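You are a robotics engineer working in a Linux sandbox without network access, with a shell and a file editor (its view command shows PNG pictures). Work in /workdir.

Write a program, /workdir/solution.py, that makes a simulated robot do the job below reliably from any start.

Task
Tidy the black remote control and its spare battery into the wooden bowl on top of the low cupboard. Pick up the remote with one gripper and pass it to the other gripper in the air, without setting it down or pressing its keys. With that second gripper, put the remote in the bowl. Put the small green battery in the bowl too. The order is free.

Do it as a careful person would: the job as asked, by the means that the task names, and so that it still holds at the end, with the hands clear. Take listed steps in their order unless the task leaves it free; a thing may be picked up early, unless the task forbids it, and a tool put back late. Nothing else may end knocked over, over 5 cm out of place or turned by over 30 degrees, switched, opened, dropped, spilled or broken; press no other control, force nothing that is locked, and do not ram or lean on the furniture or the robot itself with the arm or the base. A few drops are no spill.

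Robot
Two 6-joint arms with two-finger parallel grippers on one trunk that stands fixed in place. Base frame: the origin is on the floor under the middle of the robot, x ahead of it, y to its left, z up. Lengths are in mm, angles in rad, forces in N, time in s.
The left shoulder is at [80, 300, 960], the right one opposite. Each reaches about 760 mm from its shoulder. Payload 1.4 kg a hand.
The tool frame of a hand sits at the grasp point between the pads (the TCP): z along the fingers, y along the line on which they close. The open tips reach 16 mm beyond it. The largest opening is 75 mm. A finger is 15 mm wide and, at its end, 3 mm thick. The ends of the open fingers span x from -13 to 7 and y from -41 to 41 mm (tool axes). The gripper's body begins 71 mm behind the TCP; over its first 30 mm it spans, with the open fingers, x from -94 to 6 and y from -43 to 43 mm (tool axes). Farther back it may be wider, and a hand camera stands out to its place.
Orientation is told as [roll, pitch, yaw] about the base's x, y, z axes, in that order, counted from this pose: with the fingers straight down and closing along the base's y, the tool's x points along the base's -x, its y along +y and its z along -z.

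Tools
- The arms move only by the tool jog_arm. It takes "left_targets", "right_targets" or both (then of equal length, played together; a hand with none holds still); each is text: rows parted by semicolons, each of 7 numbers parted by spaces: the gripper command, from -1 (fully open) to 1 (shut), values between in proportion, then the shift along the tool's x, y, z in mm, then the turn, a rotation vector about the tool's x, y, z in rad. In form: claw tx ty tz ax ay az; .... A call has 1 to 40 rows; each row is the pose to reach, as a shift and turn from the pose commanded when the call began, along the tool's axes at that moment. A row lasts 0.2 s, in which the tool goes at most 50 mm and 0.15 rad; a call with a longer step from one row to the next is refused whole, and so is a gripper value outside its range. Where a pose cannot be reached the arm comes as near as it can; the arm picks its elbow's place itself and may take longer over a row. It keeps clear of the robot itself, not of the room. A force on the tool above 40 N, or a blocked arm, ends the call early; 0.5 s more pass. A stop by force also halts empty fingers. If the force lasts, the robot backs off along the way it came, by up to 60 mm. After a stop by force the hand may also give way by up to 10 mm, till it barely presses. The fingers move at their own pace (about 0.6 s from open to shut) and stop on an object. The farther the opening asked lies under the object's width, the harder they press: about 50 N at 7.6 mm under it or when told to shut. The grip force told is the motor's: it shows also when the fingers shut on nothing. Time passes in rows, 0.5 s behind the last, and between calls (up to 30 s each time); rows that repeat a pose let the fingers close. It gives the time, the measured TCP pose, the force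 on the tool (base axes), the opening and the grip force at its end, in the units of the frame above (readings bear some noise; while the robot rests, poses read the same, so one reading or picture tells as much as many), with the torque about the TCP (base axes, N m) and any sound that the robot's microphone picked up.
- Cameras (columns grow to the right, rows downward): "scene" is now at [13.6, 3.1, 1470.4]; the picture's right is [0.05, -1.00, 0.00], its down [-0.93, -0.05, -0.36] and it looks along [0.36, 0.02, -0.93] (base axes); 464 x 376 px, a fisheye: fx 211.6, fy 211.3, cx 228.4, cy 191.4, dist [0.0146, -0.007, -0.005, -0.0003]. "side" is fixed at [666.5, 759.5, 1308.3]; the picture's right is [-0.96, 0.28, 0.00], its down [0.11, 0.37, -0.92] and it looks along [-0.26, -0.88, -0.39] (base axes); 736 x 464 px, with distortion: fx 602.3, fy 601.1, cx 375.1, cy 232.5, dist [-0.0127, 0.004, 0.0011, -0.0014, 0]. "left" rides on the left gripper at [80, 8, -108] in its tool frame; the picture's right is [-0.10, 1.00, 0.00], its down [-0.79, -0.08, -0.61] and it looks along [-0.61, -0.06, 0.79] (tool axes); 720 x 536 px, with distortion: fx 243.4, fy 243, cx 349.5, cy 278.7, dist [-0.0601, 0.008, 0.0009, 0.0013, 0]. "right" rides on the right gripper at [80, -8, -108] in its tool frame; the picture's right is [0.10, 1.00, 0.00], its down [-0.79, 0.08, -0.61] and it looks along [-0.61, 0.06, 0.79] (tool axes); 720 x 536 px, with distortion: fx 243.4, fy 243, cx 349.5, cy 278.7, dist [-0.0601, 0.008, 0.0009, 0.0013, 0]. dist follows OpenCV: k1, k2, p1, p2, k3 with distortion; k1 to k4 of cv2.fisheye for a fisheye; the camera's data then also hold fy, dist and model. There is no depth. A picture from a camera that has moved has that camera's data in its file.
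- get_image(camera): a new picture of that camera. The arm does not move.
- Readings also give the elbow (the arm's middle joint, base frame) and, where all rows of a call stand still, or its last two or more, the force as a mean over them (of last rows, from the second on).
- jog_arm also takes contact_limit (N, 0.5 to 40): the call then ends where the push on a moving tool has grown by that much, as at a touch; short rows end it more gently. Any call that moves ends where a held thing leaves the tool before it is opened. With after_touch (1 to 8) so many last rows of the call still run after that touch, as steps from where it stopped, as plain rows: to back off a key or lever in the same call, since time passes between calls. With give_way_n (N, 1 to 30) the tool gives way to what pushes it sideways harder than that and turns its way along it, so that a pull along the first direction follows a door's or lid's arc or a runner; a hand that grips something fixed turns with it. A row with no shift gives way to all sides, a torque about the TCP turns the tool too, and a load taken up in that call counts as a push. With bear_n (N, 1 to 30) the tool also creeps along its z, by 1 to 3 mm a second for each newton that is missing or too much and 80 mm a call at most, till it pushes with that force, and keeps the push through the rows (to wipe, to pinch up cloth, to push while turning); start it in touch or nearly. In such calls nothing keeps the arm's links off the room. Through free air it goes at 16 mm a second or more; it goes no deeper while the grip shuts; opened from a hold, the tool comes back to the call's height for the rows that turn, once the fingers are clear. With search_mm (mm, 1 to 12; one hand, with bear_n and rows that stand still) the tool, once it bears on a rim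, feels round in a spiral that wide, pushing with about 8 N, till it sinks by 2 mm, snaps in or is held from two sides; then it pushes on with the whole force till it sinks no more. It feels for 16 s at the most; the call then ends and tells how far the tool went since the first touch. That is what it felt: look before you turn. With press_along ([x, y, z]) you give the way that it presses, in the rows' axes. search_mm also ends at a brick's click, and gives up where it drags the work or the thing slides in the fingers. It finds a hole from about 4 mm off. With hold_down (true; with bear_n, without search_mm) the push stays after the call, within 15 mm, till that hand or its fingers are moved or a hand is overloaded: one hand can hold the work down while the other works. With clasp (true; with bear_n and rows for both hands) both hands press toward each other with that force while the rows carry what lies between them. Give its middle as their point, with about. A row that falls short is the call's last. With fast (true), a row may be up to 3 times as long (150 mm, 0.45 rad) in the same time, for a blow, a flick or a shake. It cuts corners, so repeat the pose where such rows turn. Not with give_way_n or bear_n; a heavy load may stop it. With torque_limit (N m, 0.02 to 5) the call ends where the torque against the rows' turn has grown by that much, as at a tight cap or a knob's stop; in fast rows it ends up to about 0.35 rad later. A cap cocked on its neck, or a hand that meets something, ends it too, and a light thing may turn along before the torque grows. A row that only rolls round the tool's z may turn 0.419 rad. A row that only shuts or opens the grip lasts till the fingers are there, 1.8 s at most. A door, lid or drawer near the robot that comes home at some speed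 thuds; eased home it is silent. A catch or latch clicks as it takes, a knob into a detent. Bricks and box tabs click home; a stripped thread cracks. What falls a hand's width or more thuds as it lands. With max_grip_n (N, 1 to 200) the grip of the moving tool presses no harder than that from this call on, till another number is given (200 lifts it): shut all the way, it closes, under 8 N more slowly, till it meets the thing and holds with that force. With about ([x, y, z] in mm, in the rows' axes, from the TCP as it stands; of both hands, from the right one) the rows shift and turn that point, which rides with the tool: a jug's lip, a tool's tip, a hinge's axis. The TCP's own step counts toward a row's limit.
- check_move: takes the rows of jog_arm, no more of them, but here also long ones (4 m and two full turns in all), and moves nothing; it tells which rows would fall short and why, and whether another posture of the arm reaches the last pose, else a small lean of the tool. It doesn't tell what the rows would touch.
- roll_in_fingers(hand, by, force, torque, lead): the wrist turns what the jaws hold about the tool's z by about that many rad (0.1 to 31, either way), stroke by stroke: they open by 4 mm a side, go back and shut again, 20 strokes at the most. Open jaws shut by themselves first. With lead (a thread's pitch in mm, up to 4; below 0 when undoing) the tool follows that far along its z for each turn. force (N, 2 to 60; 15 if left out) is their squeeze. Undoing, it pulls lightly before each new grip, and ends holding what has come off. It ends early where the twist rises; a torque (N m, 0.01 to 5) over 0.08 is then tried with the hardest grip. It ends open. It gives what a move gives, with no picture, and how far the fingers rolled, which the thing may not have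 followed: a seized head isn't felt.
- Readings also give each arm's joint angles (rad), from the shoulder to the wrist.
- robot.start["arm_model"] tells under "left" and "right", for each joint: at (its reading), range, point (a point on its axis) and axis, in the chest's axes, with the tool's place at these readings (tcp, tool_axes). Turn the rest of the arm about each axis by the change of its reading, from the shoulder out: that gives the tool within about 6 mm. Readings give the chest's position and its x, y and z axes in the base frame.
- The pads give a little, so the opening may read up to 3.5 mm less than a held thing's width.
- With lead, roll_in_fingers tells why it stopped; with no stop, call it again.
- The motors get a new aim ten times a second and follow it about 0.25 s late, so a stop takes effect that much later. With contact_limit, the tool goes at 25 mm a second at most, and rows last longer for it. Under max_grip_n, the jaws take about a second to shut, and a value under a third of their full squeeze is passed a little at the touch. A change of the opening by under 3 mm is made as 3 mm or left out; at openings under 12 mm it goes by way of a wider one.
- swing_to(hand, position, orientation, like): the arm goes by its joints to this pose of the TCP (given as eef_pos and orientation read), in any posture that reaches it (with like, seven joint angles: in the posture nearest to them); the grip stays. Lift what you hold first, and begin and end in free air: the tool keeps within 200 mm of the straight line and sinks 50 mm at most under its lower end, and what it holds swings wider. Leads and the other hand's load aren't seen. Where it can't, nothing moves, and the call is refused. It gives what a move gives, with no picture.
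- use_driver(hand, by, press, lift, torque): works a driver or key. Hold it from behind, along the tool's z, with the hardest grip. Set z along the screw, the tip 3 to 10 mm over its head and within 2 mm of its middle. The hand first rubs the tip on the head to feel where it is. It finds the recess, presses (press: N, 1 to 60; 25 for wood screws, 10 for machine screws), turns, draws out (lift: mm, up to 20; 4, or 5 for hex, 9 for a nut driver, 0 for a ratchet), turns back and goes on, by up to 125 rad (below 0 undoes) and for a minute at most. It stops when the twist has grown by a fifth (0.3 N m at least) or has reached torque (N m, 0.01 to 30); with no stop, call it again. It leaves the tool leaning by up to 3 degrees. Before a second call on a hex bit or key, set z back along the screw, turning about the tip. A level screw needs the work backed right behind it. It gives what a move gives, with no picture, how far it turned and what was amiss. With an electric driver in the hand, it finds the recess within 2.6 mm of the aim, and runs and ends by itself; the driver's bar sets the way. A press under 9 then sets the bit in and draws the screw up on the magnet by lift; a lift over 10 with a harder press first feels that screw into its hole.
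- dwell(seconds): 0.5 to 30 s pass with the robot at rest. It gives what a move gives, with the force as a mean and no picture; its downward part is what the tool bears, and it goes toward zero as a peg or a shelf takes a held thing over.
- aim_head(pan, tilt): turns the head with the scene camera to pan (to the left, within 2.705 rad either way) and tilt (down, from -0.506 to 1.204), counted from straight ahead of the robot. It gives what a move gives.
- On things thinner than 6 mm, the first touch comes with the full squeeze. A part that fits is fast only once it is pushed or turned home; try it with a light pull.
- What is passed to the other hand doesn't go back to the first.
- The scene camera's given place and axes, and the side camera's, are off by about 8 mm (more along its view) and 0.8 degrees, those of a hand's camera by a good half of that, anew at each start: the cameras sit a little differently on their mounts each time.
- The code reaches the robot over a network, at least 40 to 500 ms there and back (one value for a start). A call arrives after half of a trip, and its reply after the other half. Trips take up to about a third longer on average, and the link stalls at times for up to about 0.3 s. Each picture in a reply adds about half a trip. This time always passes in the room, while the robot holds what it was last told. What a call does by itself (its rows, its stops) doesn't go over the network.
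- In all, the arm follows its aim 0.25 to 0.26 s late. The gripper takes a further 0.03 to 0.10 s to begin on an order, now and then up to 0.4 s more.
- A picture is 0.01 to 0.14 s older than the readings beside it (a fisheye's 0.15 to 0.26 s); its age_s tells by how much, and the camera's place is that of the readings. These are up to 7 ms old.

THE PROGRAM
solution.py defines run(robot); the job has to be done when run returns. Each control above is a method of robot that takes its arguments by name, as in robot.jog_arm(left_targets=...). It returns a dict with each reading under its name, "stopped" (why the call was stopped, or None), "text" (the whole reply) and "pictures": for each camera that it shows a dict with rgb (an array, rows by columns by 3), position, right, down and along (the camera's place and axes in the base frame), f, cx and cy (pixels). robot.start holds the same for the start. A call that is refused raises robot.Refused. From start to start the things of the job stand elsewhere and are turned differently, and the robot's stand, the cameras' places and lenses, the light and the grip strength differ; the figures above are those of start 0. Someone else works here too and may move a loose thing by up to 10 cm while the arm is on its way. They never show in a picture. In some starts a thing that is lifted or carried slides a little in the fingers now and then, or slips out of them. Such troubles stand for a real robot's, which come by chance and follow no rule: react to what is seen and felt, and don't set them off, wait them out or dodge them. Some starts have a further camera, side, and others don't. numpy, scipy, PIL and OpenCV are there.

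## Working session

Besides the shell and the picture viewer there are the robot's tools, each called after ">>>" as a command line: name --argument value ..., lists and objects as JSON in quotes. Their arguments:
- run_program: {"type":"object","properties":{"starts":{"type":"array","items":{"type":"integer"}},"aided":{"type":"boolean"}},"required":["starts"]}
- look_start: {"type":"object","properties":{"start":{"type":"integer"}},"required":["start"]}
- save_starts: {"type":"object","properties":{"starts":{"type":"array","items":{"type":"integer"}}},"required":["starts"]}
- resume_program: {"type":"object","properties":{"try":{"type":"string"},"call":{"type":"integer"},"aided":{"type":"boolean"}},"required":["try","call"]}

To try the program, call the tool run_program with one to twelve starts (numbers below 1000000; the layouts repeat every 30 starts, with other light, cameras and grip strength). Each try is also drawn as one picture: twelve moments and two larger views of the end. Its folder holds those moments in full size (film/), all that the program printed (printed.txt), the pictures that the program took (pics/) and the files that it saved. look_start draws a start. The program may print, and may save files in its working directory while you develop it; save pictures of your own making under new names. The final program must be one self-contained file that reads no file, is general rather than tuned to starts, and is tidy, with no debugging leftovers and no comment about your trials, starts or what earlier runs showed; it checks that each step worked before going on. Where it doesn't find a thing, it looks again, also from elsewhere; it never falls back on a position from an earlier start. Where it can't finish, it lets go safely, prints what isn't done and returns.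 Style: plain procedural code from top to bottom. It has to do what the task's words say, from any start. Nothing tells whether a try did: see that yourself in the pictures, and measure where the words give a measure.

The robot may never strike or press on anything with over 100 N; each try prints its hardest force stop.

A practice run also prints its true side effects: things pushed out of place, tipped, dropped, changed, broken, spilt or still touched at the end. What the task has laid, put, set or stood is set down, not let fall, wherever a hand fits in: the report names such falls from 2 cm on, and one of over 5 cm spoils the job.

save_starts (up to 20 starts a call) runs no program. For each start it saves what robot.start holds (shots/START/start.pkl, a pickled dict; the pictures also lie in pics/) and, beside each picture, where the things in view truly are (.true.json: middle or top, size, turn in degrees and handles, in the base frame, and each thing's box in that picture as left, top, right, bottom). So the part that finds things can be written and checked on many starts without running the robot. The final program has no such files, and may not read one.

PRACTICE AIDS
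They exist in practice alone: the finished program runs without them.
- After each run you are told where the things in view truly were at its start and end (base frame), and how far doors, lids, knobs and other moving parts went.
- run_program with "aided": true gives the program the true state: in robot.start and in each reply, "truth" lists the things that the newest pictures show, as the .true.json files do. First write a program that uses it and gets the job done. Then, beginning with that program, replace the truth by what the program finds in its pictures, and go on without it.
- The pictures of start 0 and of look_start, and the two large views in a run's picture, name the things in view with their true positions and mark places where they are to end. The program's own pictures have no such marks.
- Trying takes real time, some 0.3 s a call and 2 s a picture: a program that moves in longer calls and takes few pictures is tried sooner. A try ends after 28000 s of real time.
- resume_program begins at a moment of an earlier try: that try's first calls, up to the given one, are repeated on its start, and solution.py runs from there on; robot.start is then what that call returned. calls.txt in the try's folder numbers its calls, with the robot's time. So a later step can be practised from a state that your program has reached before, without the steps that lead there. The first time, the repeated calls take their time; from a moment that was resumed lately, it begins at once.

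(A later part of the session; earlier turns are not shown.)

>>> run_program --starts '[120,129,130,143,137,128]' --aided true

```text
start 120: the program ran to its end; ended at 128 s after 77 calls; force stops 0; side effects: none; picture: runs/032_start120/film.png
truly, at the start (base frame, mm): remote control middle [694.0, -181.0, 809.0], turned 86.0 degrees; wooden salad bowl middle [475.0, 160.0, 855.0], turned 97.0 degrees; rechargeable battery middle [560.0, -36.0, 807.0], turned 94.0 degrees; left games cupboard drawer middle [493.0, 325.0, 671.0], slid to 0.0 (shut 0.0, open 300.0); right games cupboard drawer middle [493.0, -125.0, 671.0], slid to 0.0 (shut 0.0, open 300.0); remote control volume down key middle [730.0, -183.0, 820.0], slid to -0.0 (shut 0.0, open 2.0); slate coaster middle [682.0, 398.0, 809.0], turned -93.0 degrees; slate coaster middle [681.0, 401.0, 803.0], turned -90.0 degrees
truly, at the end (base frame, mm): remote control middle [472.0, 159.0, 883.0], turned -110.0 degrees; wooden salad bowl middle [475.0, 160.0, 855.0], turned 97.0 degrees; rechargeable battery middle [465.0, 155.0, 815.0], turned 103.0 degrees; remote control volume down key middle [439.0, 171.0, 897.0], slid to -0.0 (shut 0.0, open 2.0); remote control volume up key middle [471.0, 159.0, 894.0], slid to -0.0 (shut 0.0, open 2.0); remote control channel key middle [503.0, 148.0, 891.0], slid to -0.0 (shut 0.0, open 2.0); remote control power key middle [534.0, 136.0, 889.0], slid to -0.0 (shut 0.0, open 2.0); left games cupboard drawer middle [493.0, 325.0, 671.0], slid to 0.0 (shut 0.0, open 300.0); slate coaster middle [682.0, 398.0, 809.0], turned -93.0 degrees; slate coaster middle [681.0, 401.0, 803.0], turned -90.0 degrees
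truly, parts that move: left games cupboard drawer slides from 0 (shut) to 300 (open) mm: 0 at the start, 0 to 0 on the way, 0 at the end; right games cupboard drawer slides from 0 (shut) to 300 (open) mm: 0 at the start, 0 to 0 on the way, 0 at the end; remote control volume down key slides from 0 (shut) to 2 (open) mm: -0 at the start, -0 to -0 on the way, -0 at the end; remote control channel key slides from 0 (shut) to 2 (open) mm: -0 at the start, -0 to -0 on the way, -0 at the end; remote control volume up key slides from 0 (shut) to 2 (open) mm: -0 at the start, -0 to -0 on the way, -0 at the end; remote control power key slides from 0 (shut) to 2 (open) mm: -0 at the start, -0 to -0 on the way, -0 at the end; lounge blind slat 29 turns from -75 (shut) to 75 (open) degrees: -22 at the start, -22 to -22 on the way, -22 at the end; lounge blind slat 28 turns from -75 (shut) to 75 (open) degrees: -22 at the start, -22 to -22 on the way, -22 at the end
The remote is in the bowl.
The battery is in the bowl.

start 129: the program ran to its end; ended at 166 s after 102 calls; force stops 0; side effects: none; picture: runs/032_start129/film.png
truly, at the start (base frame, mm): remote control middle [456.0, -235.0, 809.0], turned -6.0 degrees; wooden salad bowl middle [624.0, 179.0, 855.0], turned -71.0 degrees; rechargeable battery middle [643.0, -87.0, 807.0], turned 157.0 degrees; remote control volume down key middle [452.0, -271.0, 820.0], slid to -0.0 (shut 0.0, open 2.0); remote control volume up key middle [456.0, -237.0, 820.0], slid to -0.0 (shut 0.0, open 2.0); remote control channel key middle [459.0, -203.0, 820.0], slid to -0.0 (shut 0.0, open 2.0); remote control power key middle [463.0, -169.0, 820.0], slid to -0.0 (shut 0.0, open 2.0); left games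 cupboard drawer middle [543.0, 375.0, 671.0], slid to 0.0 (shut 0.0, open 300.0); slate coaster middle [683.0, 414.0, 809.0], turned -93.0 degrees; slate coaster middle [682.0, 417.0, 803.0], turned -90.0 degrees; right games cupboard drawer middle [543.0, -75.0, 671.0], slid to 0.0 (shut 0.0, open 300.0); film disc middle [735.0, 527.0, 801.0], turned -180.0 degrees
truly, at the end (base frame, mm): remote control middle [682.0, 173.0, 883.0], turned 49.0 degrees; wooden salad bowl middle [679.0, 169.0, 855.0], turned -68.0 degrees; rechargeable battery middle [657.0, 192.0, 815.0], turned -47.0 degrees; remote control power key middle [630.0, 214.0, 895.0], slid to -0.0 (shut 0.0, open 2.0); left games cupboard drawer middle [543.0, 375.0, 671.0], slid to 0.0 (shut 0.0, open 300.0); slate coaster middle [683.0, 414.0, 809.0], turned -93.0 degrees; remote control channel key middle [656.0, 192.0, 894.0], slid to -0.0 (shut 0.0, open 2.0)
truly, parts that move: remote control volume down key slides from 0 (shut) to 2 (open) mm: -0 at the start, -0 to -0 on the way, -0 at the end; remote control volume up key slides from 0 (shut) to 2 (open) mm: -0 at the start, -0 to -0 on the way, -0 at the end; remote control channel key slides from 0 (shut) to 2 (open) mm: -0 at the start, -0 to -0 on the way, -0 at the end; remote control power key slides from 0 (shut) to 2 (open) mm: -0 at the start, -0 to -0 on the way, -0 at the end; left games cupboard drawer slides from 0 (shut) to 300 (open) mm: 0 at the start, 0 to 0 on the way, 0 at the end; right games cupboard drawer slides from 0 (shut) to 300 (open) mm: 0 at the start, 0 to 0 on the way, 0 at the end; lounge blind slat 29 turns from -75 (shut) to 75 (open) degrees: -22 at the start, -22 to -22 on the way, -22 at the end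; lounge blind slat 28 turns from -75 (shut) to 75 (open) degrees: -22 at the start, -22 to -22 on the way, -22 at the end
The remote is in the bowl.
The battery is in the bowl.

start 130: the program ran to its end; ended at 200 s after 118 calls; force stops 0; side effects: none; picture: runs/032_start130/film.png
truly, at the start (base frame, mm): remote control middle [658.0, -201.0, 809.0], turned 2.0 degrees; wooden salad bowl middle [588.0, 142.0, 855.0], turned 29.0 degrees; rechargeable battery middle [667.0, -55.0, 807.0], turned 8.0 degrees; remote control volume down key middle [659.0, -237.0, 820.0], slid to -0.0 (shut 0.0, open 2.0); left games cupboard drawer middle [543.0, 375.0, 671.0], slid to 0.0 (shut 0.0, open 300.0); remote control volume up key middle [658.0, -203.0, 820.0], slid to -0.0 (shut 0.0, open 2.0); remote control channel key middle [657.0, -169.0, 820.0], slid to -0.0 (shut 0.0, open 2.0); slate coaster middle [683.0, 376.0, 809.0], turned -93.0 degrees; remote control power key middle [656.0, -135.0, 820.0], slid to -0.0 (shut 0.0, open 2.0); slate coaster middle [682.0, 379.0, 803.0], turned -90.0 degrees; right games cupboard drawer middle [543.0, -75.0, 671.0], slid to 0.0 (shut 0.0, open 300.0); film disc middle [735.0, 488.0, 801.0], turned -180.0 degrees
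truly, at the end (base frame, mm): remote control middle [583.0, 142.0, 882.0], turned 118.0 degrees; wooden salad bowl middle [588.0, 142.0, 855.0], turned 30.0 degrees; rechargeable battery middle [581.0, 126.0, 815.0], turned -36.0 degrees; remote control power key middle [528.0, 111.0, 904.0], slid to -0.0 (shut 0.0, open 2.0); remote control channel key middle [557.0, 128.0, 898.0], slid to -0.0 (shut 0.0, open 2.0); remote control volume up key middle [586.0, 144.0, 893.0], slid to -0.0 (shut 0.0, open 2.0); left games cupboard drawer middle [543.0, 375.0, 671.0], slid to 0.0 (shut 0.0, open 300.0); remote control volume down key middle [616.0, 160.0, 887.0], slid to -0.0 (shut 0.0, open 2.0); slate coaster middle [683.0, 376.0, 809.0], turned -93.0 degrees; slate coaster middle [682.0, 379.0, 803.0], turned -90.0 degrees
truly, parts that move: remote control volume down key slides from 0 (shut) to 2 (open) mm: -0 at the start, -0 to -0 on the way, -0 at the end; left games cupboard drawer slides from 0 (shut) to 300 (open) mm: 0 at the start, 0 to 0 on the way, 0 at the end; remote control volume up key slides from 0 (shut) to 2 (open) mm: -0 at the start, -0 to -0 on the way, -0 at the end; remote control channel key slides from 0 (shut) to 2 (open) mm: -0 at the start, -0 to -0 on the way, -0 at the end; remote control power key slides from 0 (shut) to 2 (open) mm: -0 at the start, -0 to -0 on the way, -0 at the end; right games cupboard drawer slides from 0 (shut) to 300 (open) mm: 0 at the start, 0 to 0 on the way, 0 at the end; lounge blind slat 29 turns from -75 (shut) to 75 (open) degrees: -22 at the start, -22 to -22 on the way, -22 at the end; lounge blind slat 28 turns from -75 (shut) to 75 (open) degrees: -22 at the start, -22 to -22 on the way, -22 at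 the end
The remote is in the bowl.
The battery is in the bowl.

start 143: the program ran to its end; ended at 130 s after 92 calls; force stops 0; side effects: none; picture: runs/032_start143/film.png
truly, at the start (base frame, mm): remote control middle [660.0, -236.0, 809.0], turned 142.0 degrees; wooden salad bowl middle [517.0, 377.0, 855.0], turned -80.0 degrees; rechargeable battery middle [496.0, 21.0, 807.0], turned -63.0 degrees; remote control power key middle [619.0, -288.0, 820.0], slid to -0.0 (shut 0.0, open 2.0); remote control channel key middle [640.0, -261.0, 820.0], slid to -0.0 (shut 0.0, open 2.0); remote control volume up key middle [661.0, -234.0, 820.0], slid to -0.0 (shut 0.0, open 2.0); remote control volume down key middle [682.0, -208.0, 820.0], slid to -0.0 (shut 0.0, open 2.0); left games cupboard drawer middle [543.0, 375.0, 671.0], slid to 0.0 (shut 0.0, open 300.0); right games cupboard drawer middle [543.0, -75.0, 671.0], slid to 0.0 (shut 0.0, open 300.0); slate coaster middle [711.0, 448.0, 809.0], turned -93.0 degrees; slate coaster middle [710.0, 451.0, 803.0], turned -90.0 degrees
truly, at the end (base frame, mm): remote control middle [514.0, 378.0, 881.0], turned -111.0 degrees; wooden salad bowl middle [517.0, 377.0, 855.0], turned -81.0 degrees; rechargeable battery middle [497.0, 373.0, 815.0], turned -51.0 degrees; remote control volume down key middle [482.0, 390.0, 897.0], slid to -0.0 (shut 0.0, open 2.0); remote control volume up key middle [513.0, 378.0, 893.0], slid to -0.0 (shut 0.0, open 2.0); remote control channel key middle [545.0, 366.0, 888.0], slid to -0.0 (shut 0.0, open 2.0); remote control power key middle [576.0, 354.0, 884.0], slid to -0.0 (shut 0.0, open 2.0); left games cupboard drawer middle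 [543.0, 375.0, 671.0], slid to 0.0 (shut 0.0, open 300.0); slate coaster middle [711.0, 448.0, 809.0], turned -93.0 degrees; slate coaster middle [710.0, 451.0, 803.0], turned -90.0 degrees
truly, parts that move: remote control power key slides from 0 (shut) to 2 (open) mm: -0 at the start, -0 to -0 on the way, -0 at the end; remote control channel key slides from 0 (shut) to 2 (open) mm: -0 at the start, -0 to -0 on the way, -0 at the end; remote control volume up key slides from 0 (shut) to 2 (open) mm: -0 at the start, -0 to -0 on the way, -0 at the end; remote control volume down key slides from 0 (shut) to 2 (open) mm: -0 at the start, -0 to -0 on the way, -0 at the end; left games cupboard drawer slides from 0 (shut) to 300 (open) mm: 0 at the start, 0 to 0 on the way, 0 at the end; right games cupboard drawer slides from 0 (shut) to 300 (open) mm: 0 at the start, 0 to 0 on the way, 0 at the end
Setback: stopped in row 5 (right hand): the held thing left the tool; the commanded pose is now the measured one
The remote is in the bowl.
The battery is in the bowl.

start 137: the program ran to its end; ended at 123 s after 73 calls; force stops 0; side effects: none; picture: runs/032_start137/film.png
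truly, at the start (base frame, mm): remote control middle [521.0, -279.0, 809.0], turned -166.0 degrees; wooden salad bowl middle [520.0, 211.0, 855.0], turned -89.0 degrees; rechargeable battery middle [497.0, 7.0, 807.0], turned -126.0 degrees; remote control volume up key middle [521.0, -277.0, 820.0], slid to -0.0 (shut 0.0, open 2.0); remote control volume down key middle [513.0, -244.0, 820.0], slid to -0.0 (shut 0.0, open 2.0); remote control channel key middle [529.0, -310.0, 820.0], slid to -0.0 (shut 0.0, open 2.0); remote control power key middle [537.0, -343.0, 820.0], slid to -0.0 (shut 0.0, open 2.0); left games cupboard drawer middle [493.0, 325.0, 671.0], slid to 0.0 (shut 0.0, open 300.0); right games cupboard drawer middle [493.0, -125.0, 671.0], slid to 0.0 (shut 0.0, open 300.0); slate coaster middle [594.0, 398.0, 809.0], turned -93.0 degrees
truly, at the end (base frame, mm): remote control middle [517.0, 211.0, 882.0], turned 94.0 degrees; wooden salad bowl middle [520.0, 211.0, 855.0], turned -89.0 degrees; rechargeable battery middle [513.0, 210.0, 815.0], turned -80.0 degrees; remote control power key middle [452.0, 207.0, 900.0], slid to -0.0 (shut 0.0, open 2.0); remote control channel key middle [486.0, 210.0, 897.0], slid to -0.0 (shut 0.0, open 2.0); remote control volume up key middle [520.0, 212.0, 893.0], slid to -0.0 (shut 0.0, open 2.0); remote control volume down key middle [554.0, 214.0, 890.0], slid to -0.0 (shut 0.0, open 2.0); slate coaster middle [594.0, 398.0, 809.0], turned -93.0 degrees; slate coaster middle [593.0, 401.0, 803.0], turned -90.0 degrees; left games cupboard drawer middle [493.0, 325.0, 671.0], slid to 0.0 (shut 0.0, open 300.0); film disc middle [646.0, 511.0, 801.0], turned -180.0 degrees
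truly, parts that move: remote control volume up key slides from 0 (shut) to 2 (open) mm: -0 at the start, -0 to -0 on the way, -0 at the end; remote control volume down key slides from 0 (shut) to 2 (open) mm: -0 at the start, -0 to -0 on the way, -0 at the end; remote control channel key slides from 0 (shut) to 2 (open) mm: -0 at the start, -0 to -0 on the way, -0 at the end; remote control power key slides from 0 (shut) to 2 (open) mm: -0 at the start, -0 to -0 on the way, -0 at the end; left games cupboard drawer slides from 0 (shut) to 300 (open) mm: 0 at the start, 0 to 0 on the way, 0 at the end; right games cupboard drawer slides from 0 (shut) to 300 (open) mm: 0 at the start, 0 to 0 on the way, 0 at the end; lounge blind slat 29 turns from -75 (shut) to 75 (open) degrees: -22 at the start, -22 to -22 on the way, -22 at the end; lounge blind slat 28 turns from -75 (shut) to 75 (open) degrees: -22 at the start, -22 to -22 on the way, -22 at the end
The remote is in the bowl.
The battery is in the bowl.

start 128: the program ran to its end; ended at 146 s after 72 calls; force stops 0; side effects: none; picture: runs/032_start128/film.png
truly, at the start (base frame, mm): remote control middle [559.0, -266.0, 809.0], turned 51.0 degrees; wooden salad bowl middle [587.0, 144.0, 855.0], turned 47.0 degrees; rechargeable battery middle [488.0, -103.0, 807.0], turned 110.0 degrees; remote control power key middle [508.0, -224.0, 820.0], slid to -0.0 (shut 0.0, open 2.0); remote control channel key middle [534.0, -246.0, 820.0], slid to -0.0 (shut 0.0, open 2.0); remote control volume up key middle [561.0, -267.0, 820.0], slid to -0.0 (shut 0.0, open 2.0); remote control volume down key middle [587.0, -289.0, 820.0], slid to -0.0 (shut 0.0, open 2.0); left games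 cupboard drawer middle [493.0, 325.0, 671.0], slid to 0.0 (shut 0.0, open 300.0); right games cupboard drawer middle [493.0, -125.0, 671.0], slid to 0.0 (shut 0.0, open 300.0); slate coaster middle [685.0, 398.0, 809.0], turned -93.0 degrees; slate coaster middle [684.0, 401.0, 803.0], turned -90.0 degrees; film disc middle [737.0, 511.0, 801.0], turned -180.0 degrees
truly, at the end (base frame, mm): remote control middle [587.0, 140.0, 883.0], turned -82.0 degrees; wooden salad bowl middle [587.0, 144.0, 855.0], turned 47.0 degrees; rechargeable battery middle [600.0, 149.0, 815.0], turned 161.0 degrees; remote control volume down key middle [551.0, 137.0, 895.0], slid to -0.0 (shut 0.0, open 2.0); left games cupboard drawer middle [493.0, 325.0, 671.0], slid to 0.0 (shut 0.0, open 300.0); remote control volume up key middle [585.0, 141.0, 894.0], slid to -0.0 (shut 0.0, open 2.0); remote control channel key middle [619.0, 146.0, 893.0], slid to -0.0 (shut 0.0, open 2.0); slate coaster middle [685.0, 398.0, 809.0], turned -93.0 degrees; slate coaster middle [684.0, 401.0, 803.0], turned -90.0 degrees; remote control power key middle [652.0, 151.0, 892.0], slid to -0.0 (shut 0.0, open 2.0)
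truly, parts that move: remote control power key slides from 0 (shut) to 2 (open) mm: -0 at the start, -0 to -0 on the way, -0 at the end; remote control channel key slides from 0 (shut) to 2 (open) mm: -0 at the start, -0 to -0 on the way, -0 at the end; remote control volume up key slides from 0 (shut) to 2 (open) mm: -0 at the start, -0 to -0 on the way, -0 at the end; remote control volume down key slides from 0 (shut) to 2 (open) mm: -0 at the start, -0 to -0 on the way, -0 at the end; left games cupboard drawer slides from 0 (shut) to 300 (open) mm: 0 at the start, 0 to 0 on the way, 0 at the end; right games cupboard drawer slides from 0 (shut) to 300 (open) mm: 0 at the start, 0 to 0 on the way, 0 at the end; lounge blind slat 29 turns from -75 (shut) to 75 (open) degrees: -22 at the start, -22 to -22 on the way, -22 at the end; lounge blind slat 28 turns from -75 (shut) to 75 (open) degrees: -22 at the start, -22 to -22 on the way, -22 at the end
The remote is in the bowl.
The battery is in the bowl.
```

```bash
cd /workdir; for s in 120 129 130 143; do echo == $s; grep -E "FETCH|PICK|SWEEP|SET_DOWN|PASS|LAY|PRINT|RECOVER|STOPPED" runs/032_start$s/trace.txt | cut -c1-110 | tr '\n' ';'; echo; done; awk 'length>118 {print FILENAME": "FNR": "length}' src/*.py; grep -n -A22 "SWEEP" runs/032_start130/trace.txt | cut -c1-135 | head -60
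```

```text
== 120
#0 0s RECOVER;#9 12s FETCH left battery;#12 18s PICK left battery;#27 39s LAY_IN_BOWL left battery;#36 57s FETCH right remote;#39 61s PICK right remote;#51 75s PASS_REMOTE;#55 87s PASS_REMOTE;#67 111s LAY_IN_BOWL left remote;#77 128s PRINT The remote is in the bowl.;#77 128s PRINT The battery is in the bowl.;
== 129
#0 0s RECOVER;#9 12s FETCH right battery;#12 18s PICK right battery;#27 38s SET_DOWN right;#35 55s FETCH left battery;#38 60s PICK left battery;#53 80s LAY_IN_BOWL left battery;#55 85s LAY_IN_BOWL left battery;#64 101s FETCH right remote;#67 104s PICK right remote;#79 120s PASS_REMOTE;#90 143s LAY_IN_BOWL left remote;#92 150s LAY_IN_BOWL left remote;#102 166s PRINT The remote is in the bowl.;#102 166s PRINT The battery is in the bowl.;
== 130
#0 0s RECOVER;#9 12s FETCH right battery;#12 19s PICK right battery;#27 40s SET_DOWN right;#35 58s FETCH left battery;#38 64s PICK left battery;#53 85s LAY_IN_BOWL left battery;#62 105s FETCH right remote;#65 109s SWEEP right remote;#80 136s FETCH right remote;#83 141s PICK right remote;#95 157s PASS_REMOTE;#106 178s LAY_IN_BOWL left remote;#108 184s LAY_IN_BOWL left remote;#118 200s PRINT The remote is in the bowl.;#118 200s PRINT The battery is in the bowl.;
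== 143
#0 0s RECOVER;#9 11s FETCH left battery;#12 17s PICK left battery;#24 32s LAY_IN_BOWL left battery;#33 49s FETCH right remote;#36 53s PICK right remote;#48 66s STOPPED stopped in row 5 (right hand): the held thing left the tool; the commanded pose is now the mea;#48 66s PRINT Setback: stopped in row 5 (right hand): the held thing left the tool; the commanded pose is now ;#48 66s RECOVER;#56 75s FETCH right remote;#59 80s PICK right remote;#71 93s PASS_REMOTE;#82 114s LAY_IN_BOWL left remote;#92 130s PRINT The remote is in the bowl.;#92 130s PRINT The battery is in the bowl.;
src/4_plan.py: 221: 119
94:#65 109s SWEEP right remote
95-#66 112s     open right 0 gap 0.0 force 33.6 z 1002
96-#67 115s     move right (659 -248 939 y-66 p-24.8 r30.0) err [-1.3 -0.6 -3.4] 0.5deg F [-3.7  0.3 -0.3] gap 0.0
97-#68 117s     move right (693 -251 854 y-66 p-25.2 r31.0) err [1.  3.  3.3] 0.6deg F [-5.4  0.7  1. ] gap 0.0
98-#69 117s   measure remote (663 -204 808 y91 p-0.1 r-1.7) found 0.99 true [658, -201, 809] y92 t0
99-#69 117s   measure remote (663 -203 809 y91 p0.1 r-0.8) found 0.99 true [658, -201, 809] y92 t0
100-#70 119s     move right (702 -264 824 y-67 p-25.7 r32.0) err [-1.4 -2.  -1.6] 0.2deg F [-9.5  0.7  0.8] gap 0.0
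101-#71 120s     move right (704 -262 820 y-67 p-25.9 r32.2) err [ 0.7 -0.1  0. ] 0.2deg F [-5.2 -0.6  1. ] gap 0.0
102-#72 121s     move right (705 -262 818 y-67 p-25.9 r32.5) err [ 0.9 -0.3  4.7] 0.4deg F [-1.9 -0.1  5.4] gap 0.0
103-#73 122s     move right (705 -262 818 y-67 p-25.9 r32.5) err [ 1.   0.  10.2] 0.4deg F [1.1 0.3 7.2] gap 0.0
104-#74 128s     move right (585 -264 819 y-68 p-26.1 r34.0) err [ 3.7 -1.8  2.8] 1.4deg F [ 7.4 -0.4 -1.7] gap 0.0
105-#75 129s     move right (593 -264 822 y-68 p-26.1 r33.9) err [ 0.4 -0.3  2.6] 0.1deg F [-6.9 -0.5  1.4] gap 0.0
106-#76 131s     move right (564 -260 894 y-68 p-25.7 r33.7) err [-0.8 -0.9 -2.3] 0.4deg F [ 3.1  0.1 -2.1] gap 0.0
107-#77 133s     move right (311 -400 992 y-20 p-8.3 r-0.1) err [0.9 0.3 1.6] 0.4deg F [ 0.   0.5 -2.5] gap 0.0
108-#80 136s   measure remote (599 -182 808 y54 p0.0 r0.0) found 1.00 true [597, -185, 809] y55 t0
109-#80 136s FETCH right remote
110-#81 138s     open right 75 gap 74.9 force 0.1 z 993
111-#82 141s     move right (540 -115 1001 y21 p-27.4 r0.0) err [1.8 1.9 1.2] 0.9deg F [-11.2  -4.7  -4.4] gap 74.9
112-#83 141s   measure remote (601 -181 810 y54 p-0.2 r3.1) found 1.00 true [597, -185, 809] y55 t0
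113-#83 141s   measure remote (601 -182 809 y54 p-0.3 r3.0) found 1.00 true [597, -185, 809] y55 t0
114-#83 141s   measure bowl (588 141 916 y-0 p-0.8 r1.2) found 0.78 true [588, 142, 855] y119 t0
115-#83 141s   measure bowl (589 140 916 y-0 p-0.6 r1.2) found 0.79 true [588, 142, 855] y119 t0
116-#83 141s PICK right remote
```

View /workdir/runs/032_start130/film.png

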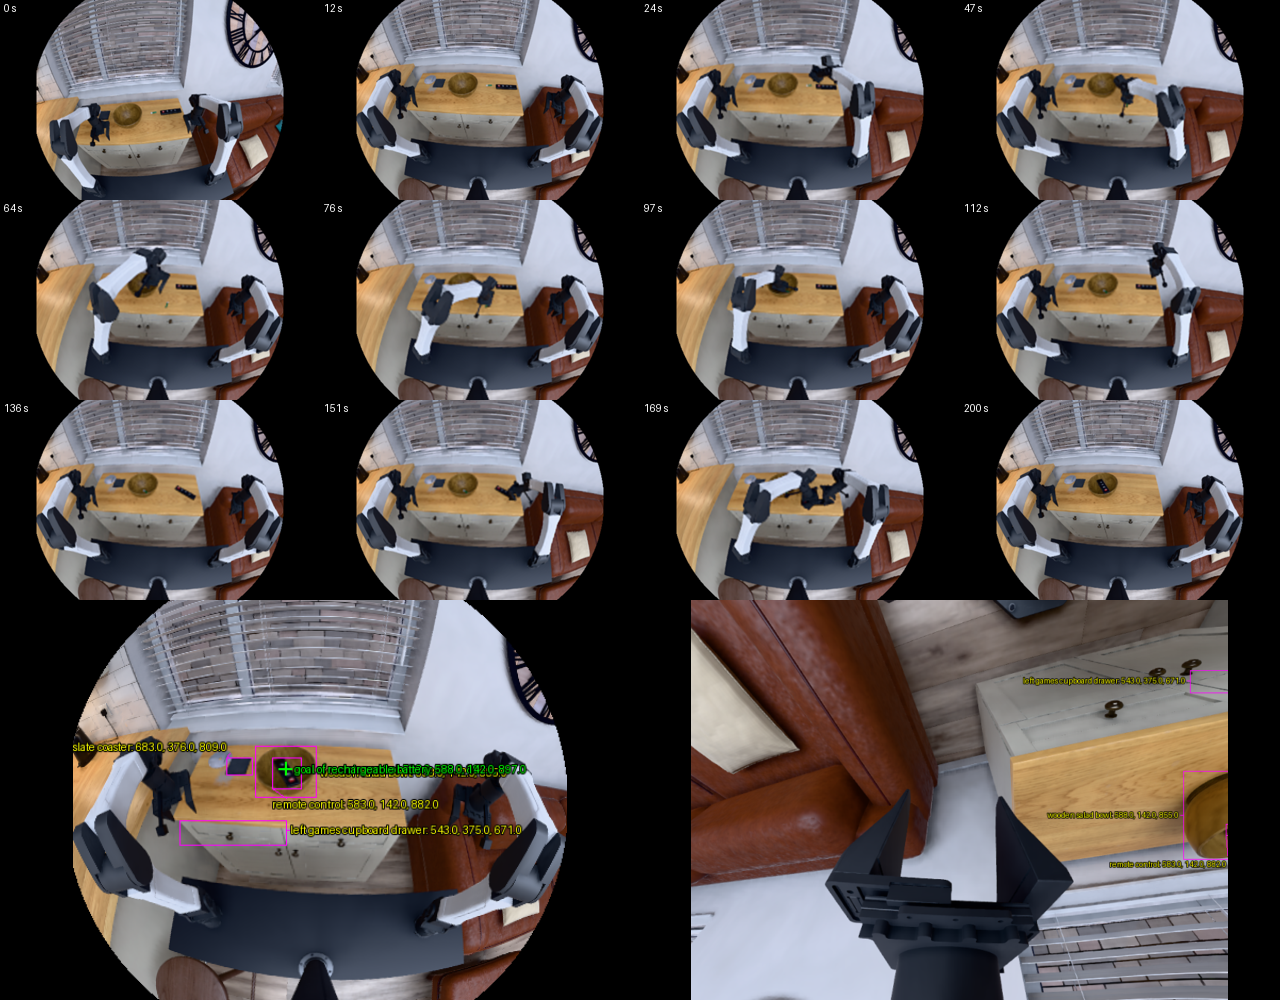

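```bash
cd /workdir; sed -n '/PASS_REMOTE/,$p' runs/032_start120/trace.txt | cut -c1-135 | head -32; ls runs/021_start1008; cut -c1-170 runs/021_start1008/calls.txt | tail -32
```

```text
#51 75s PASS_REMOTE
#52 82s     move right (448 -152 906 y94 p-36.9 r0.9) err [-3.4 -3.4 -4.6] 1.3deg F [ 9.7  0.9 -1.8] gap 47.6
#53 83s     open left 75 gap 75.1 force 0.1 z 986
#54 87s     move left (436 -6 978 y-85 p-26.0 r-0.6) err [-0.6 -1.2  2.7] 0.2deg F [-8.   5.8 -4.2] gap 75.1
#55 87s   measure remote (437 -101 883 y96 p3.0 r4.5) found 0.97 true [440, -90, 887] y-84 t7
#55 87s PASS_REMOTE
#56 92s     move left (310 401 990 y20 p-8.4 r0.0) err [-0.4  0.7  0.5] 0.4deg F [3.4 0.3 2.6] gap 75.1
#57 93s     move right (463 -130 920 y100 p-38.9 r-4.9) err [-0.6 -0.7 -2.6] 1.1deg F [-7.8 -1.1 -3. ] gap 47.6
#58 94s     open left 75 gap 75.1 force 0.0 z 990
#59 98s     move left (441 -9 979 y-81 p-26.4 r0.6) err [ 0.6 -3.9  0.5] 0.5deg F [ 4.2 -3.4  1.5] gap 75.1
#60 98s   measure remote (453 -79 901 y99 p1.9 r0.3) found 0.96 true [455, -70, 904] y-81 t5
#61 100s     move left (444 -15 935 y-81 p-26.8 r-0.3) err [ 0.6 -0.1 -3. ] 0.1deg F [ 1.8 -0.2  2.1] gap 75.1
#62 100s   measure remote (453 -77 900 y99 p0.3 r0.4) found 0.82 true [456, -70, 904] y-81 t5
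#62 100s   measure remote (453 -79 907 y99 p7.4 r-0.4) found 1.00 true [456, -70, 904] y-81 t5
#63 103s     move left (442 -24 899 y-81 p-32.3 r0.1) err [-2.  -0.  -2.7] 0.3deg F [ 6.9 -4.6  1.7] gap 75.1
#64 104s     open left 0 gap 47.6 force 49.3 z 899
#65 105s     open right 75 gap 75.1 force 0.1 z 922
#66 107s     move right (466 -148 981 y101 p-39.6 r-5.8) err [1.3 0.4 3.2] 0.7deg F [-5.  -0.3 -2.7] gap 75.1
#67 111s     move right (311 -401 987 y-20 p-8.1 r0.0) err [ 0.8 -1.1 -2.6] 0.1deg F [5.4 0.2 1.9] gap 75.1
#67 111s LAY_IN_BOWL left remote
#68 116s     move left (426 186 977 y-18 p-21.1 r-2.8) err [-5.   1.5 -6.2] 1.1deg F [ 2.6 -0.5 -1.2] gap 47.6
#69 116s   measure remote (479 167 974 y162 p-6.0 r1.2) found 0.46 true [474, 171, 975] y-19 t6
#70 116s   measure bowl (475 156 917 y0 p-1.5 r-1.9) found 0.93 true [475, 160, 855] y187 t0
#70 116s   measure bowl (475 156 917 y0 p-1.6 r-1.9) found 0.92 true [475, 160, 855] y187 t0
#71 118s     move left (416 174 971 y-17 p-24.7 r-5.6) err [-4.7  1.9 -5.7] 1.4deg F [ 3.5 -0.1 -0.7] gap 47.6
#72 120s     move left (423 172 884 y-17 p-26.7 r-5.5) err [ 2.8 -0.2 -2. ] 0.7deg F [0.9 0.5 1.8] gap 47.6
#72 120s LET_GO left
#73 121s     open left 65 gap 64.6 force 0.1 z 884
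#74 123s     move left (424 172 992 y-17 p-26.5 r-5.4) err [ 1.1  0.1 -3.2] 0.2deg F [-0.1  0.3 -2. ] gap 64.6
#75 124s     open left 75 gap 75.1 force 0.0 z 992
#76 124s   measure bowl (474 154 917 y0 p-0.6 r-1.8) found 0.95 true [475, 160, 855] y187 t0
#76 124s   measure bowl (474 154 917 y0 p-0.6 r-1.8) found 0.95 true [475, 160, 855] y187 t0
calls.txt
film
film.png
pics
printed.txt
solution.py
42 68.8 s get_image
43 70.3 s jog_arm
44 71.6 s jog_arm
45 71.8 s get_image
46 73.8 s jog_arm
47 75.0 s jog_arm
48 76.0 s jog_arm
49 77.1 s jog_arm
50 78.8 s jog_arm
51 80.5 s jog_arm
52 90.0 s jog_arm
53 92.1 s jog_arm
54 93.1 s jog_arm
55 97.3 s jog_arm
56 97.6 s get_image
57 99.9 s jog_arm
58 100.2 s get_image
59 102.3 s jog_arm
60 104.4 s jog_arm
61 105.6 s jog_arm
62 107.2 s jog_arm
63 111.6 s jog_arm
64 119.7 s jog_arm
65 120.0 s get_image
66 120.6 s get_image
67 122.3 s jog_arm
68 124.7 s jog_arm
69 125.8 s jog_arm
70 127.9 s jog_arm
71 129.1 s jog_arm
72 129.4 s get_image
73 133.3 s jog_arm
```

>>> run_program --starts '[1008,1007]' --aided true

```text
start 1008: the program ran to its end; ended at 155 s after 86 calls; force stops 0; side effects: none; picture: runs/033_start1008/film.png
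truly, at the start (base frame, mm): remote control middle [495.0, -276.0, 809.0], turned 27.0 degrees; wooden salad bowl middle [551.0, 134.0, 855.0], turned 83.0 degrees; rechargeable battery middle [428.0, -45.0, 807.0], turned -118.0 degrees; remote control channel key middle [480.0, -248.0, 820.0], slid to -0.0 (shut 0.0, open 2.0); remote control volume up key middle [496.0, -278.0, 820.0], slid to -0.0 (shut 0.0, open 2.0); remote control volume down key middle [512.0, -308.0, 820.0], slid to -0.0 (shut 0.0, open 2.0); left games cupboard drawer middle [493.0, 325.0, 671.0], slid to 0.0 (shut 0.0, open 300.0); slate coaster middle [633.0, 333.0, 809.0], turned -93.0 degrees; slate coaster middle [632.0, 336.0, 803.0], turned -90.0 degrees; right games cupboard drawer middle [493.0, -125.0, 671.0], slid to 0.0 (shut 0.0, open 300.0); film disc middle [685.0, 445.0, 801.0], turned -180.0 degrees
truly, at the end (base frame, mm): remote control middle [583.0, 143.0, 871.0], turned -85.0 degrees; wooden salad bowl middle [549.0, 134.0, 855.0], turned 82.0 degrees; rechargeable battery middle [570.0, 121.0, 815.0], turned 143.0 degrees; remote control volume down key middle [548.0, 140.0, 858.0], slid to -0.0 (shut 0.0, open 2.0); left games cupboard drawer middle [493.0, 325.0, 671.0], slid to 0.0 (shut 0.0, open 300.0); slate coaster middle [633.0, 333.0, 809.0], turned -93.0 degrees; slate coaster middle [632.0, 336.0, 803.0], turned -90.0 degrees; remote control volume up key middle [574.0, 142.0, 879.0], slid to -0.0 (shut 0.0, open 2.0); remote control channel key middle [601.0, 144.0, 900.0], slid to -0.0 (shut 0.0, open 2.0); remote control power key middle [628.0, 146.0, 920.0], slid to -0.0 (shut 0.0, open 2.0); film disc middle [685.0, 445.0, 801.0], turned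 -180.0 degrees
truly, parts that move: remote control channel key slides from 0 (shut) to 2 (open) mm: -0 at the start, -0 to -0 on the way, -0 at the end; remote control volume up key slides from 0 (shut) to 2 (open) mm: -0 at the start, -0 to -0 on the way, -0 at the end; remote control volume down key slides from 0 (shut) to 2 (open) mm: -0 at the start, -0 to -0 on the way, -0 at the end; left games cupboard drawer slides from 0 (shut) to 300 (open) mm: 0 at the start, 0 to 0 on the way, 0 at the end; right games cupboard drawer slides from 0 (shut) to 300 (open) mm: 0 at the start, 0 to 0 on the way, 0 at the end; remote control power key slides from 0 (shut) to 2 (open) mm: -0 at the start, -0 to -0 on the way, -0 at the end; lounge blind slat 29 turns from -75 (shut) to 75 (open) degrees: -22 at the start, -22 to -22 on the way, -22 at the end; lounge blind slat 28 turns from -75 (shut) to 75 (open) degrees: -22 at the start, -22 to -22 on the way, -22 at the end
Setback: the left arm fell short
The remote is in the bowl.
The battery is in the bowl.

start 1007: the program ran to its end; ended at 169 s after 103 calls; force stops 0; side effects: none; picture: runs/033_start1007/film.png
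truly, at the start (base frame, mm): remote control middle [521.0, -279.0, 809.0], turned -166.0 degrees; wooden salad bowl middle [520.0, 211.0, 855.0], turned -89.0 degrees; rechargeable battery middle [497.0, 7.0, 807.0], turned -126.0 degrees; remote control volume up key middle [521.0, -277.0, 820.0], slid to -0.0 (shut 0.0, open 2.0); remote control volume down key middle [513.0, -244.0, 820.0], slid to -0.0 (shut 0.0, open 2.0); remote control channel key middle [529.0, -310.0, 820.0], slid to -0.0 (shut 0.0, open 2.0); remote control power key middle [537.0, -343.0, 820.0], slid to -0.0 (shut 0.0, open 2.0); left games cupboard drawer middle [493.0, 325.0, 671.0], slid to 0.0 (shut 0.0, open 300.0); right games cupboard drawer middle [493.0, -125.0, 671.0], slid to 0.0 (shut 0.0, open 300.0); slate coaster middle [594.0, 398.0, 809.0], turned -93.0 degrees; slate coaster middle [593.0, 401.0, 803.0], turned -90.0 degrees; film disc middle [646.0, 511.0, 801.0], turned -180.0 degrees
truly, at the end (base frame, mm): remote control middle [516.0, 209.0, 882.0], turned 104.0 degrees; wooden salad bowl middle [520.0, 211.0, 855.0], turned -89.0 degrees; rechargeable battery middle [515.0, 209.0, 815.0], turned -80.0 degrees; remote control power key middle [455.0, 193.0, 904.0], slid to -0.0 (shut 0.0, open 2.0); remote control channel key middle [487.0, 202.0, 898.0], slid to -0.0 (shut 0.0, open 2.0); remote control volume up key middle [520.0, 210.0, 893.0], slid to -0.0 (shut 0.0, open 2.0); remote control volume down key middle [552.0, 218.0, 888.0], slid to -0.0 (shut 0.0, open 2.0); slate coaster middle [594.0, 398.0, 809.0], turned -93.0 degrees; slate coaster middle [593.0, 401.0, 803.0], turned -90.0 degrees; left games cupboard drawer middle [493.0, 325.0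, 671.0], slid to 0.0 (shut 0.0, open 300.0); film disc middle [646.0, 511.0, 801.0], turned -180.0 degrees
truly, parts that move: remote control volume up key slides from 0 (shut) to 2 (open) mm: -0 at the start, -0 to -0 on the way, -0 at the end; remote control volume down key slides from 0 (shut) to 2 (open) mm: -0 at the start, -0 to -0 on the way, -0 at the end; remote control channel key slides from 0 (shut) to 2 (open) mm: -0 at the start, -0 to -0 on the way, -0 at the end; remote control power key slides from 0 (shut) to 2 (open) mm: -0 at the start, -0 to -0 on the way, -0 at the end; left games cupboard drawer slides from 0 (shut) to 300 (open) mm: 0 at the start, 0 to 0 on the way, 0 at the end; right games cupboard drawer slides from 0 (shut) to 300 (open) mm: 0 at the start, 0 to 0 on the way, 0 at the end; lounge blind slat 29 turns from -75 (shut) to 75 (open) degrees: -22 at the start, -22 to -22 on the way, -22 at the end; lounge blind slat 28 turns from -75 (shut) to 75 (open) degrees: -22 at the start, -22 to -22 on the way, -22 at the end
Setback: stopped in row 5 (right hand): the held thing left the tool; the commanded pose is now the measured one
The remote is in the bowl.
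The battery is in the bowl.
```

```bash
cd /workdir; sed -n '/PASS_REMOTE/,$p' runs/033_start1008/trace.txt | cut -c1-150
```

```text
#51 83s PASS_REMOTE
#53 95s     move right (442 -156 907 y94 p-36.7 r0.6) err [-2.  -1.4 -4.8] 1.4deg F [1.5 0.  1.4] gap 47.5
#54 96s     open left 75 gap 75.0 force 0.0 z 988
#55 100s     move left (431 -9 976 y-86 p-26.2 r-0.3) err [-0.6 -0.5 -0.4] 0.3deg F [-7.3  5.4 -4.1] gap 75.0
#56 100s   measure remote (437 -107 893 y-88 p-1.3 r-0.8) found 0.96 true [436, -88, 894] y-88 t4
#57 103s     move left (436 -43 932 y-87 p-26.7 r-0.4) err [ 0.9 -1.   1.8] 0.6deg F [-8.4  5.7 -1.9] gap 75.0
#58 103s   measure remote (433 -104 890 y-89 p1.6 r-2.0) found 0.86 true [436, -88, 894] y-88 t4
#59 106s     move left (432 -48 891 y-88 p-23.6 r-2.3) err [ 0.5 -0.7 -2.9] 0.2deg F [-6.3  6.3 -1.1] gap 75.0
#60 108s     open left 0 gap 47.5 force 51.2 z 891
#61 109s     open right 75 gap 74.5 force 0.1 z 906
#62 110s     move right (443 -176 963 y94 p-36.6 r0.7) err [ 0.1 -1.1 -0. ] 0.3deg F [ 0.5  0.2 -1.5] gap 74.5
#63 115s     move right (310 -399 989 y-20 p-8.3 r0.1) err [-0.2  0.6 -0.6] 0.3deg F [1.5 0.4 0.2] gap 74.5
#63 115s LAY_IN_BOWL left remote
#64 121s     move left (495 134 976 y5 p-17.4 r0.7) err [-4.6  1.9 -8.4] 2.0deg F [ 0.3 -0.6 -1.2] gap 47.5
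#65 121s   measure remote (551 139 968 y5 p6.8 r1.8) found 0.42 true [545, 143, 975] y5 t6
#66 121s   measure bowl (570 130 916 y-0 p3.1 r-2.1) found 0.81 true [551, 134, 855] y173 t0
#66 121s   measure bowl (571 130 915 y-0 p1.8 r-2.1) found 0.83 true [551, 134, 855] y173 t0
#67 124s     move left (510 124 969 y7 p-15.2 r-2.9) err [-2.4  0.6 -6.9] 1.2deg F [-12.1   3.9  -6.2] gap 47.5
#68 126s     move left (530 120 902 y7 p-20.6 r-4.4) err [17.1 -3.2  6.8] 4.4deg F [ 6.4 -1.6  3.3] gap 47.5
#68 126s LET_GO left
#69 128s TEXT left hand out of reach, approached as far as the arm can: row 1 (row 1: the arm can't take that pose from this posture; short by 0.0 mm 
#69 128s PRINT Setback: the left arm fell short
#69 128s RECOVER
#70 130s     move left (512 126 973 y8 p-21.1 r-4.2) err [-17.5   5.5  -7. ] 0.2deg F [-6.2  2.4 -2.2] gap 64.5
#71 131s     move right (309 -400 991 y-20 p-8.2 r0.1) err [-0.  0.  1.] 0.2deg F [-3.7  2.9 -3.9] gap 74.5
#73 135s     move left (306 398 989 y20 p-7.3 r0.1) err [-3.5 -2.3 -1.4] 0.7deg F [5.4 1.1 2.9] gap 64.5
#76 138s   measure bowl (561 134 910 y-0 p-0.0 r0.0) found 0.85 true [549, 134, 855] y172 t0
#83 148s     open left 75 gap 74.5 force 0.1 z 989
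#84 151s     move left (502 155 1000 y-18 p-16.3 r0.1) err [ 8.  -1.4 -0.5] 1.9deg F [-11.7   3.5  -6.7] gap 74.5
#85 151s   measure bowl (566 122 912 y0 p-2.2 r-0.6) found 0.69 true [549, 134, 855] y172 t0
#85 151s   measure bowl (566 122 912 y0 p-2.2 r-0.6) found 0.69 true [549, 134, 855] y172 t0
#85 151s   in_bowl remote True true [583, 143, 871] y5 t38
#85 151s WITHDRAW
#86 155s     move left (308 399 990 y20 p-8.0 r-0.2) err [-2.3 -1.1  0.4] 0.4deg F [5.  0.4 2.3] gap 74.5
#86 155s PRINT The remote is in the bowl.
#86 155s PRINT The battery is in the bowl.
```

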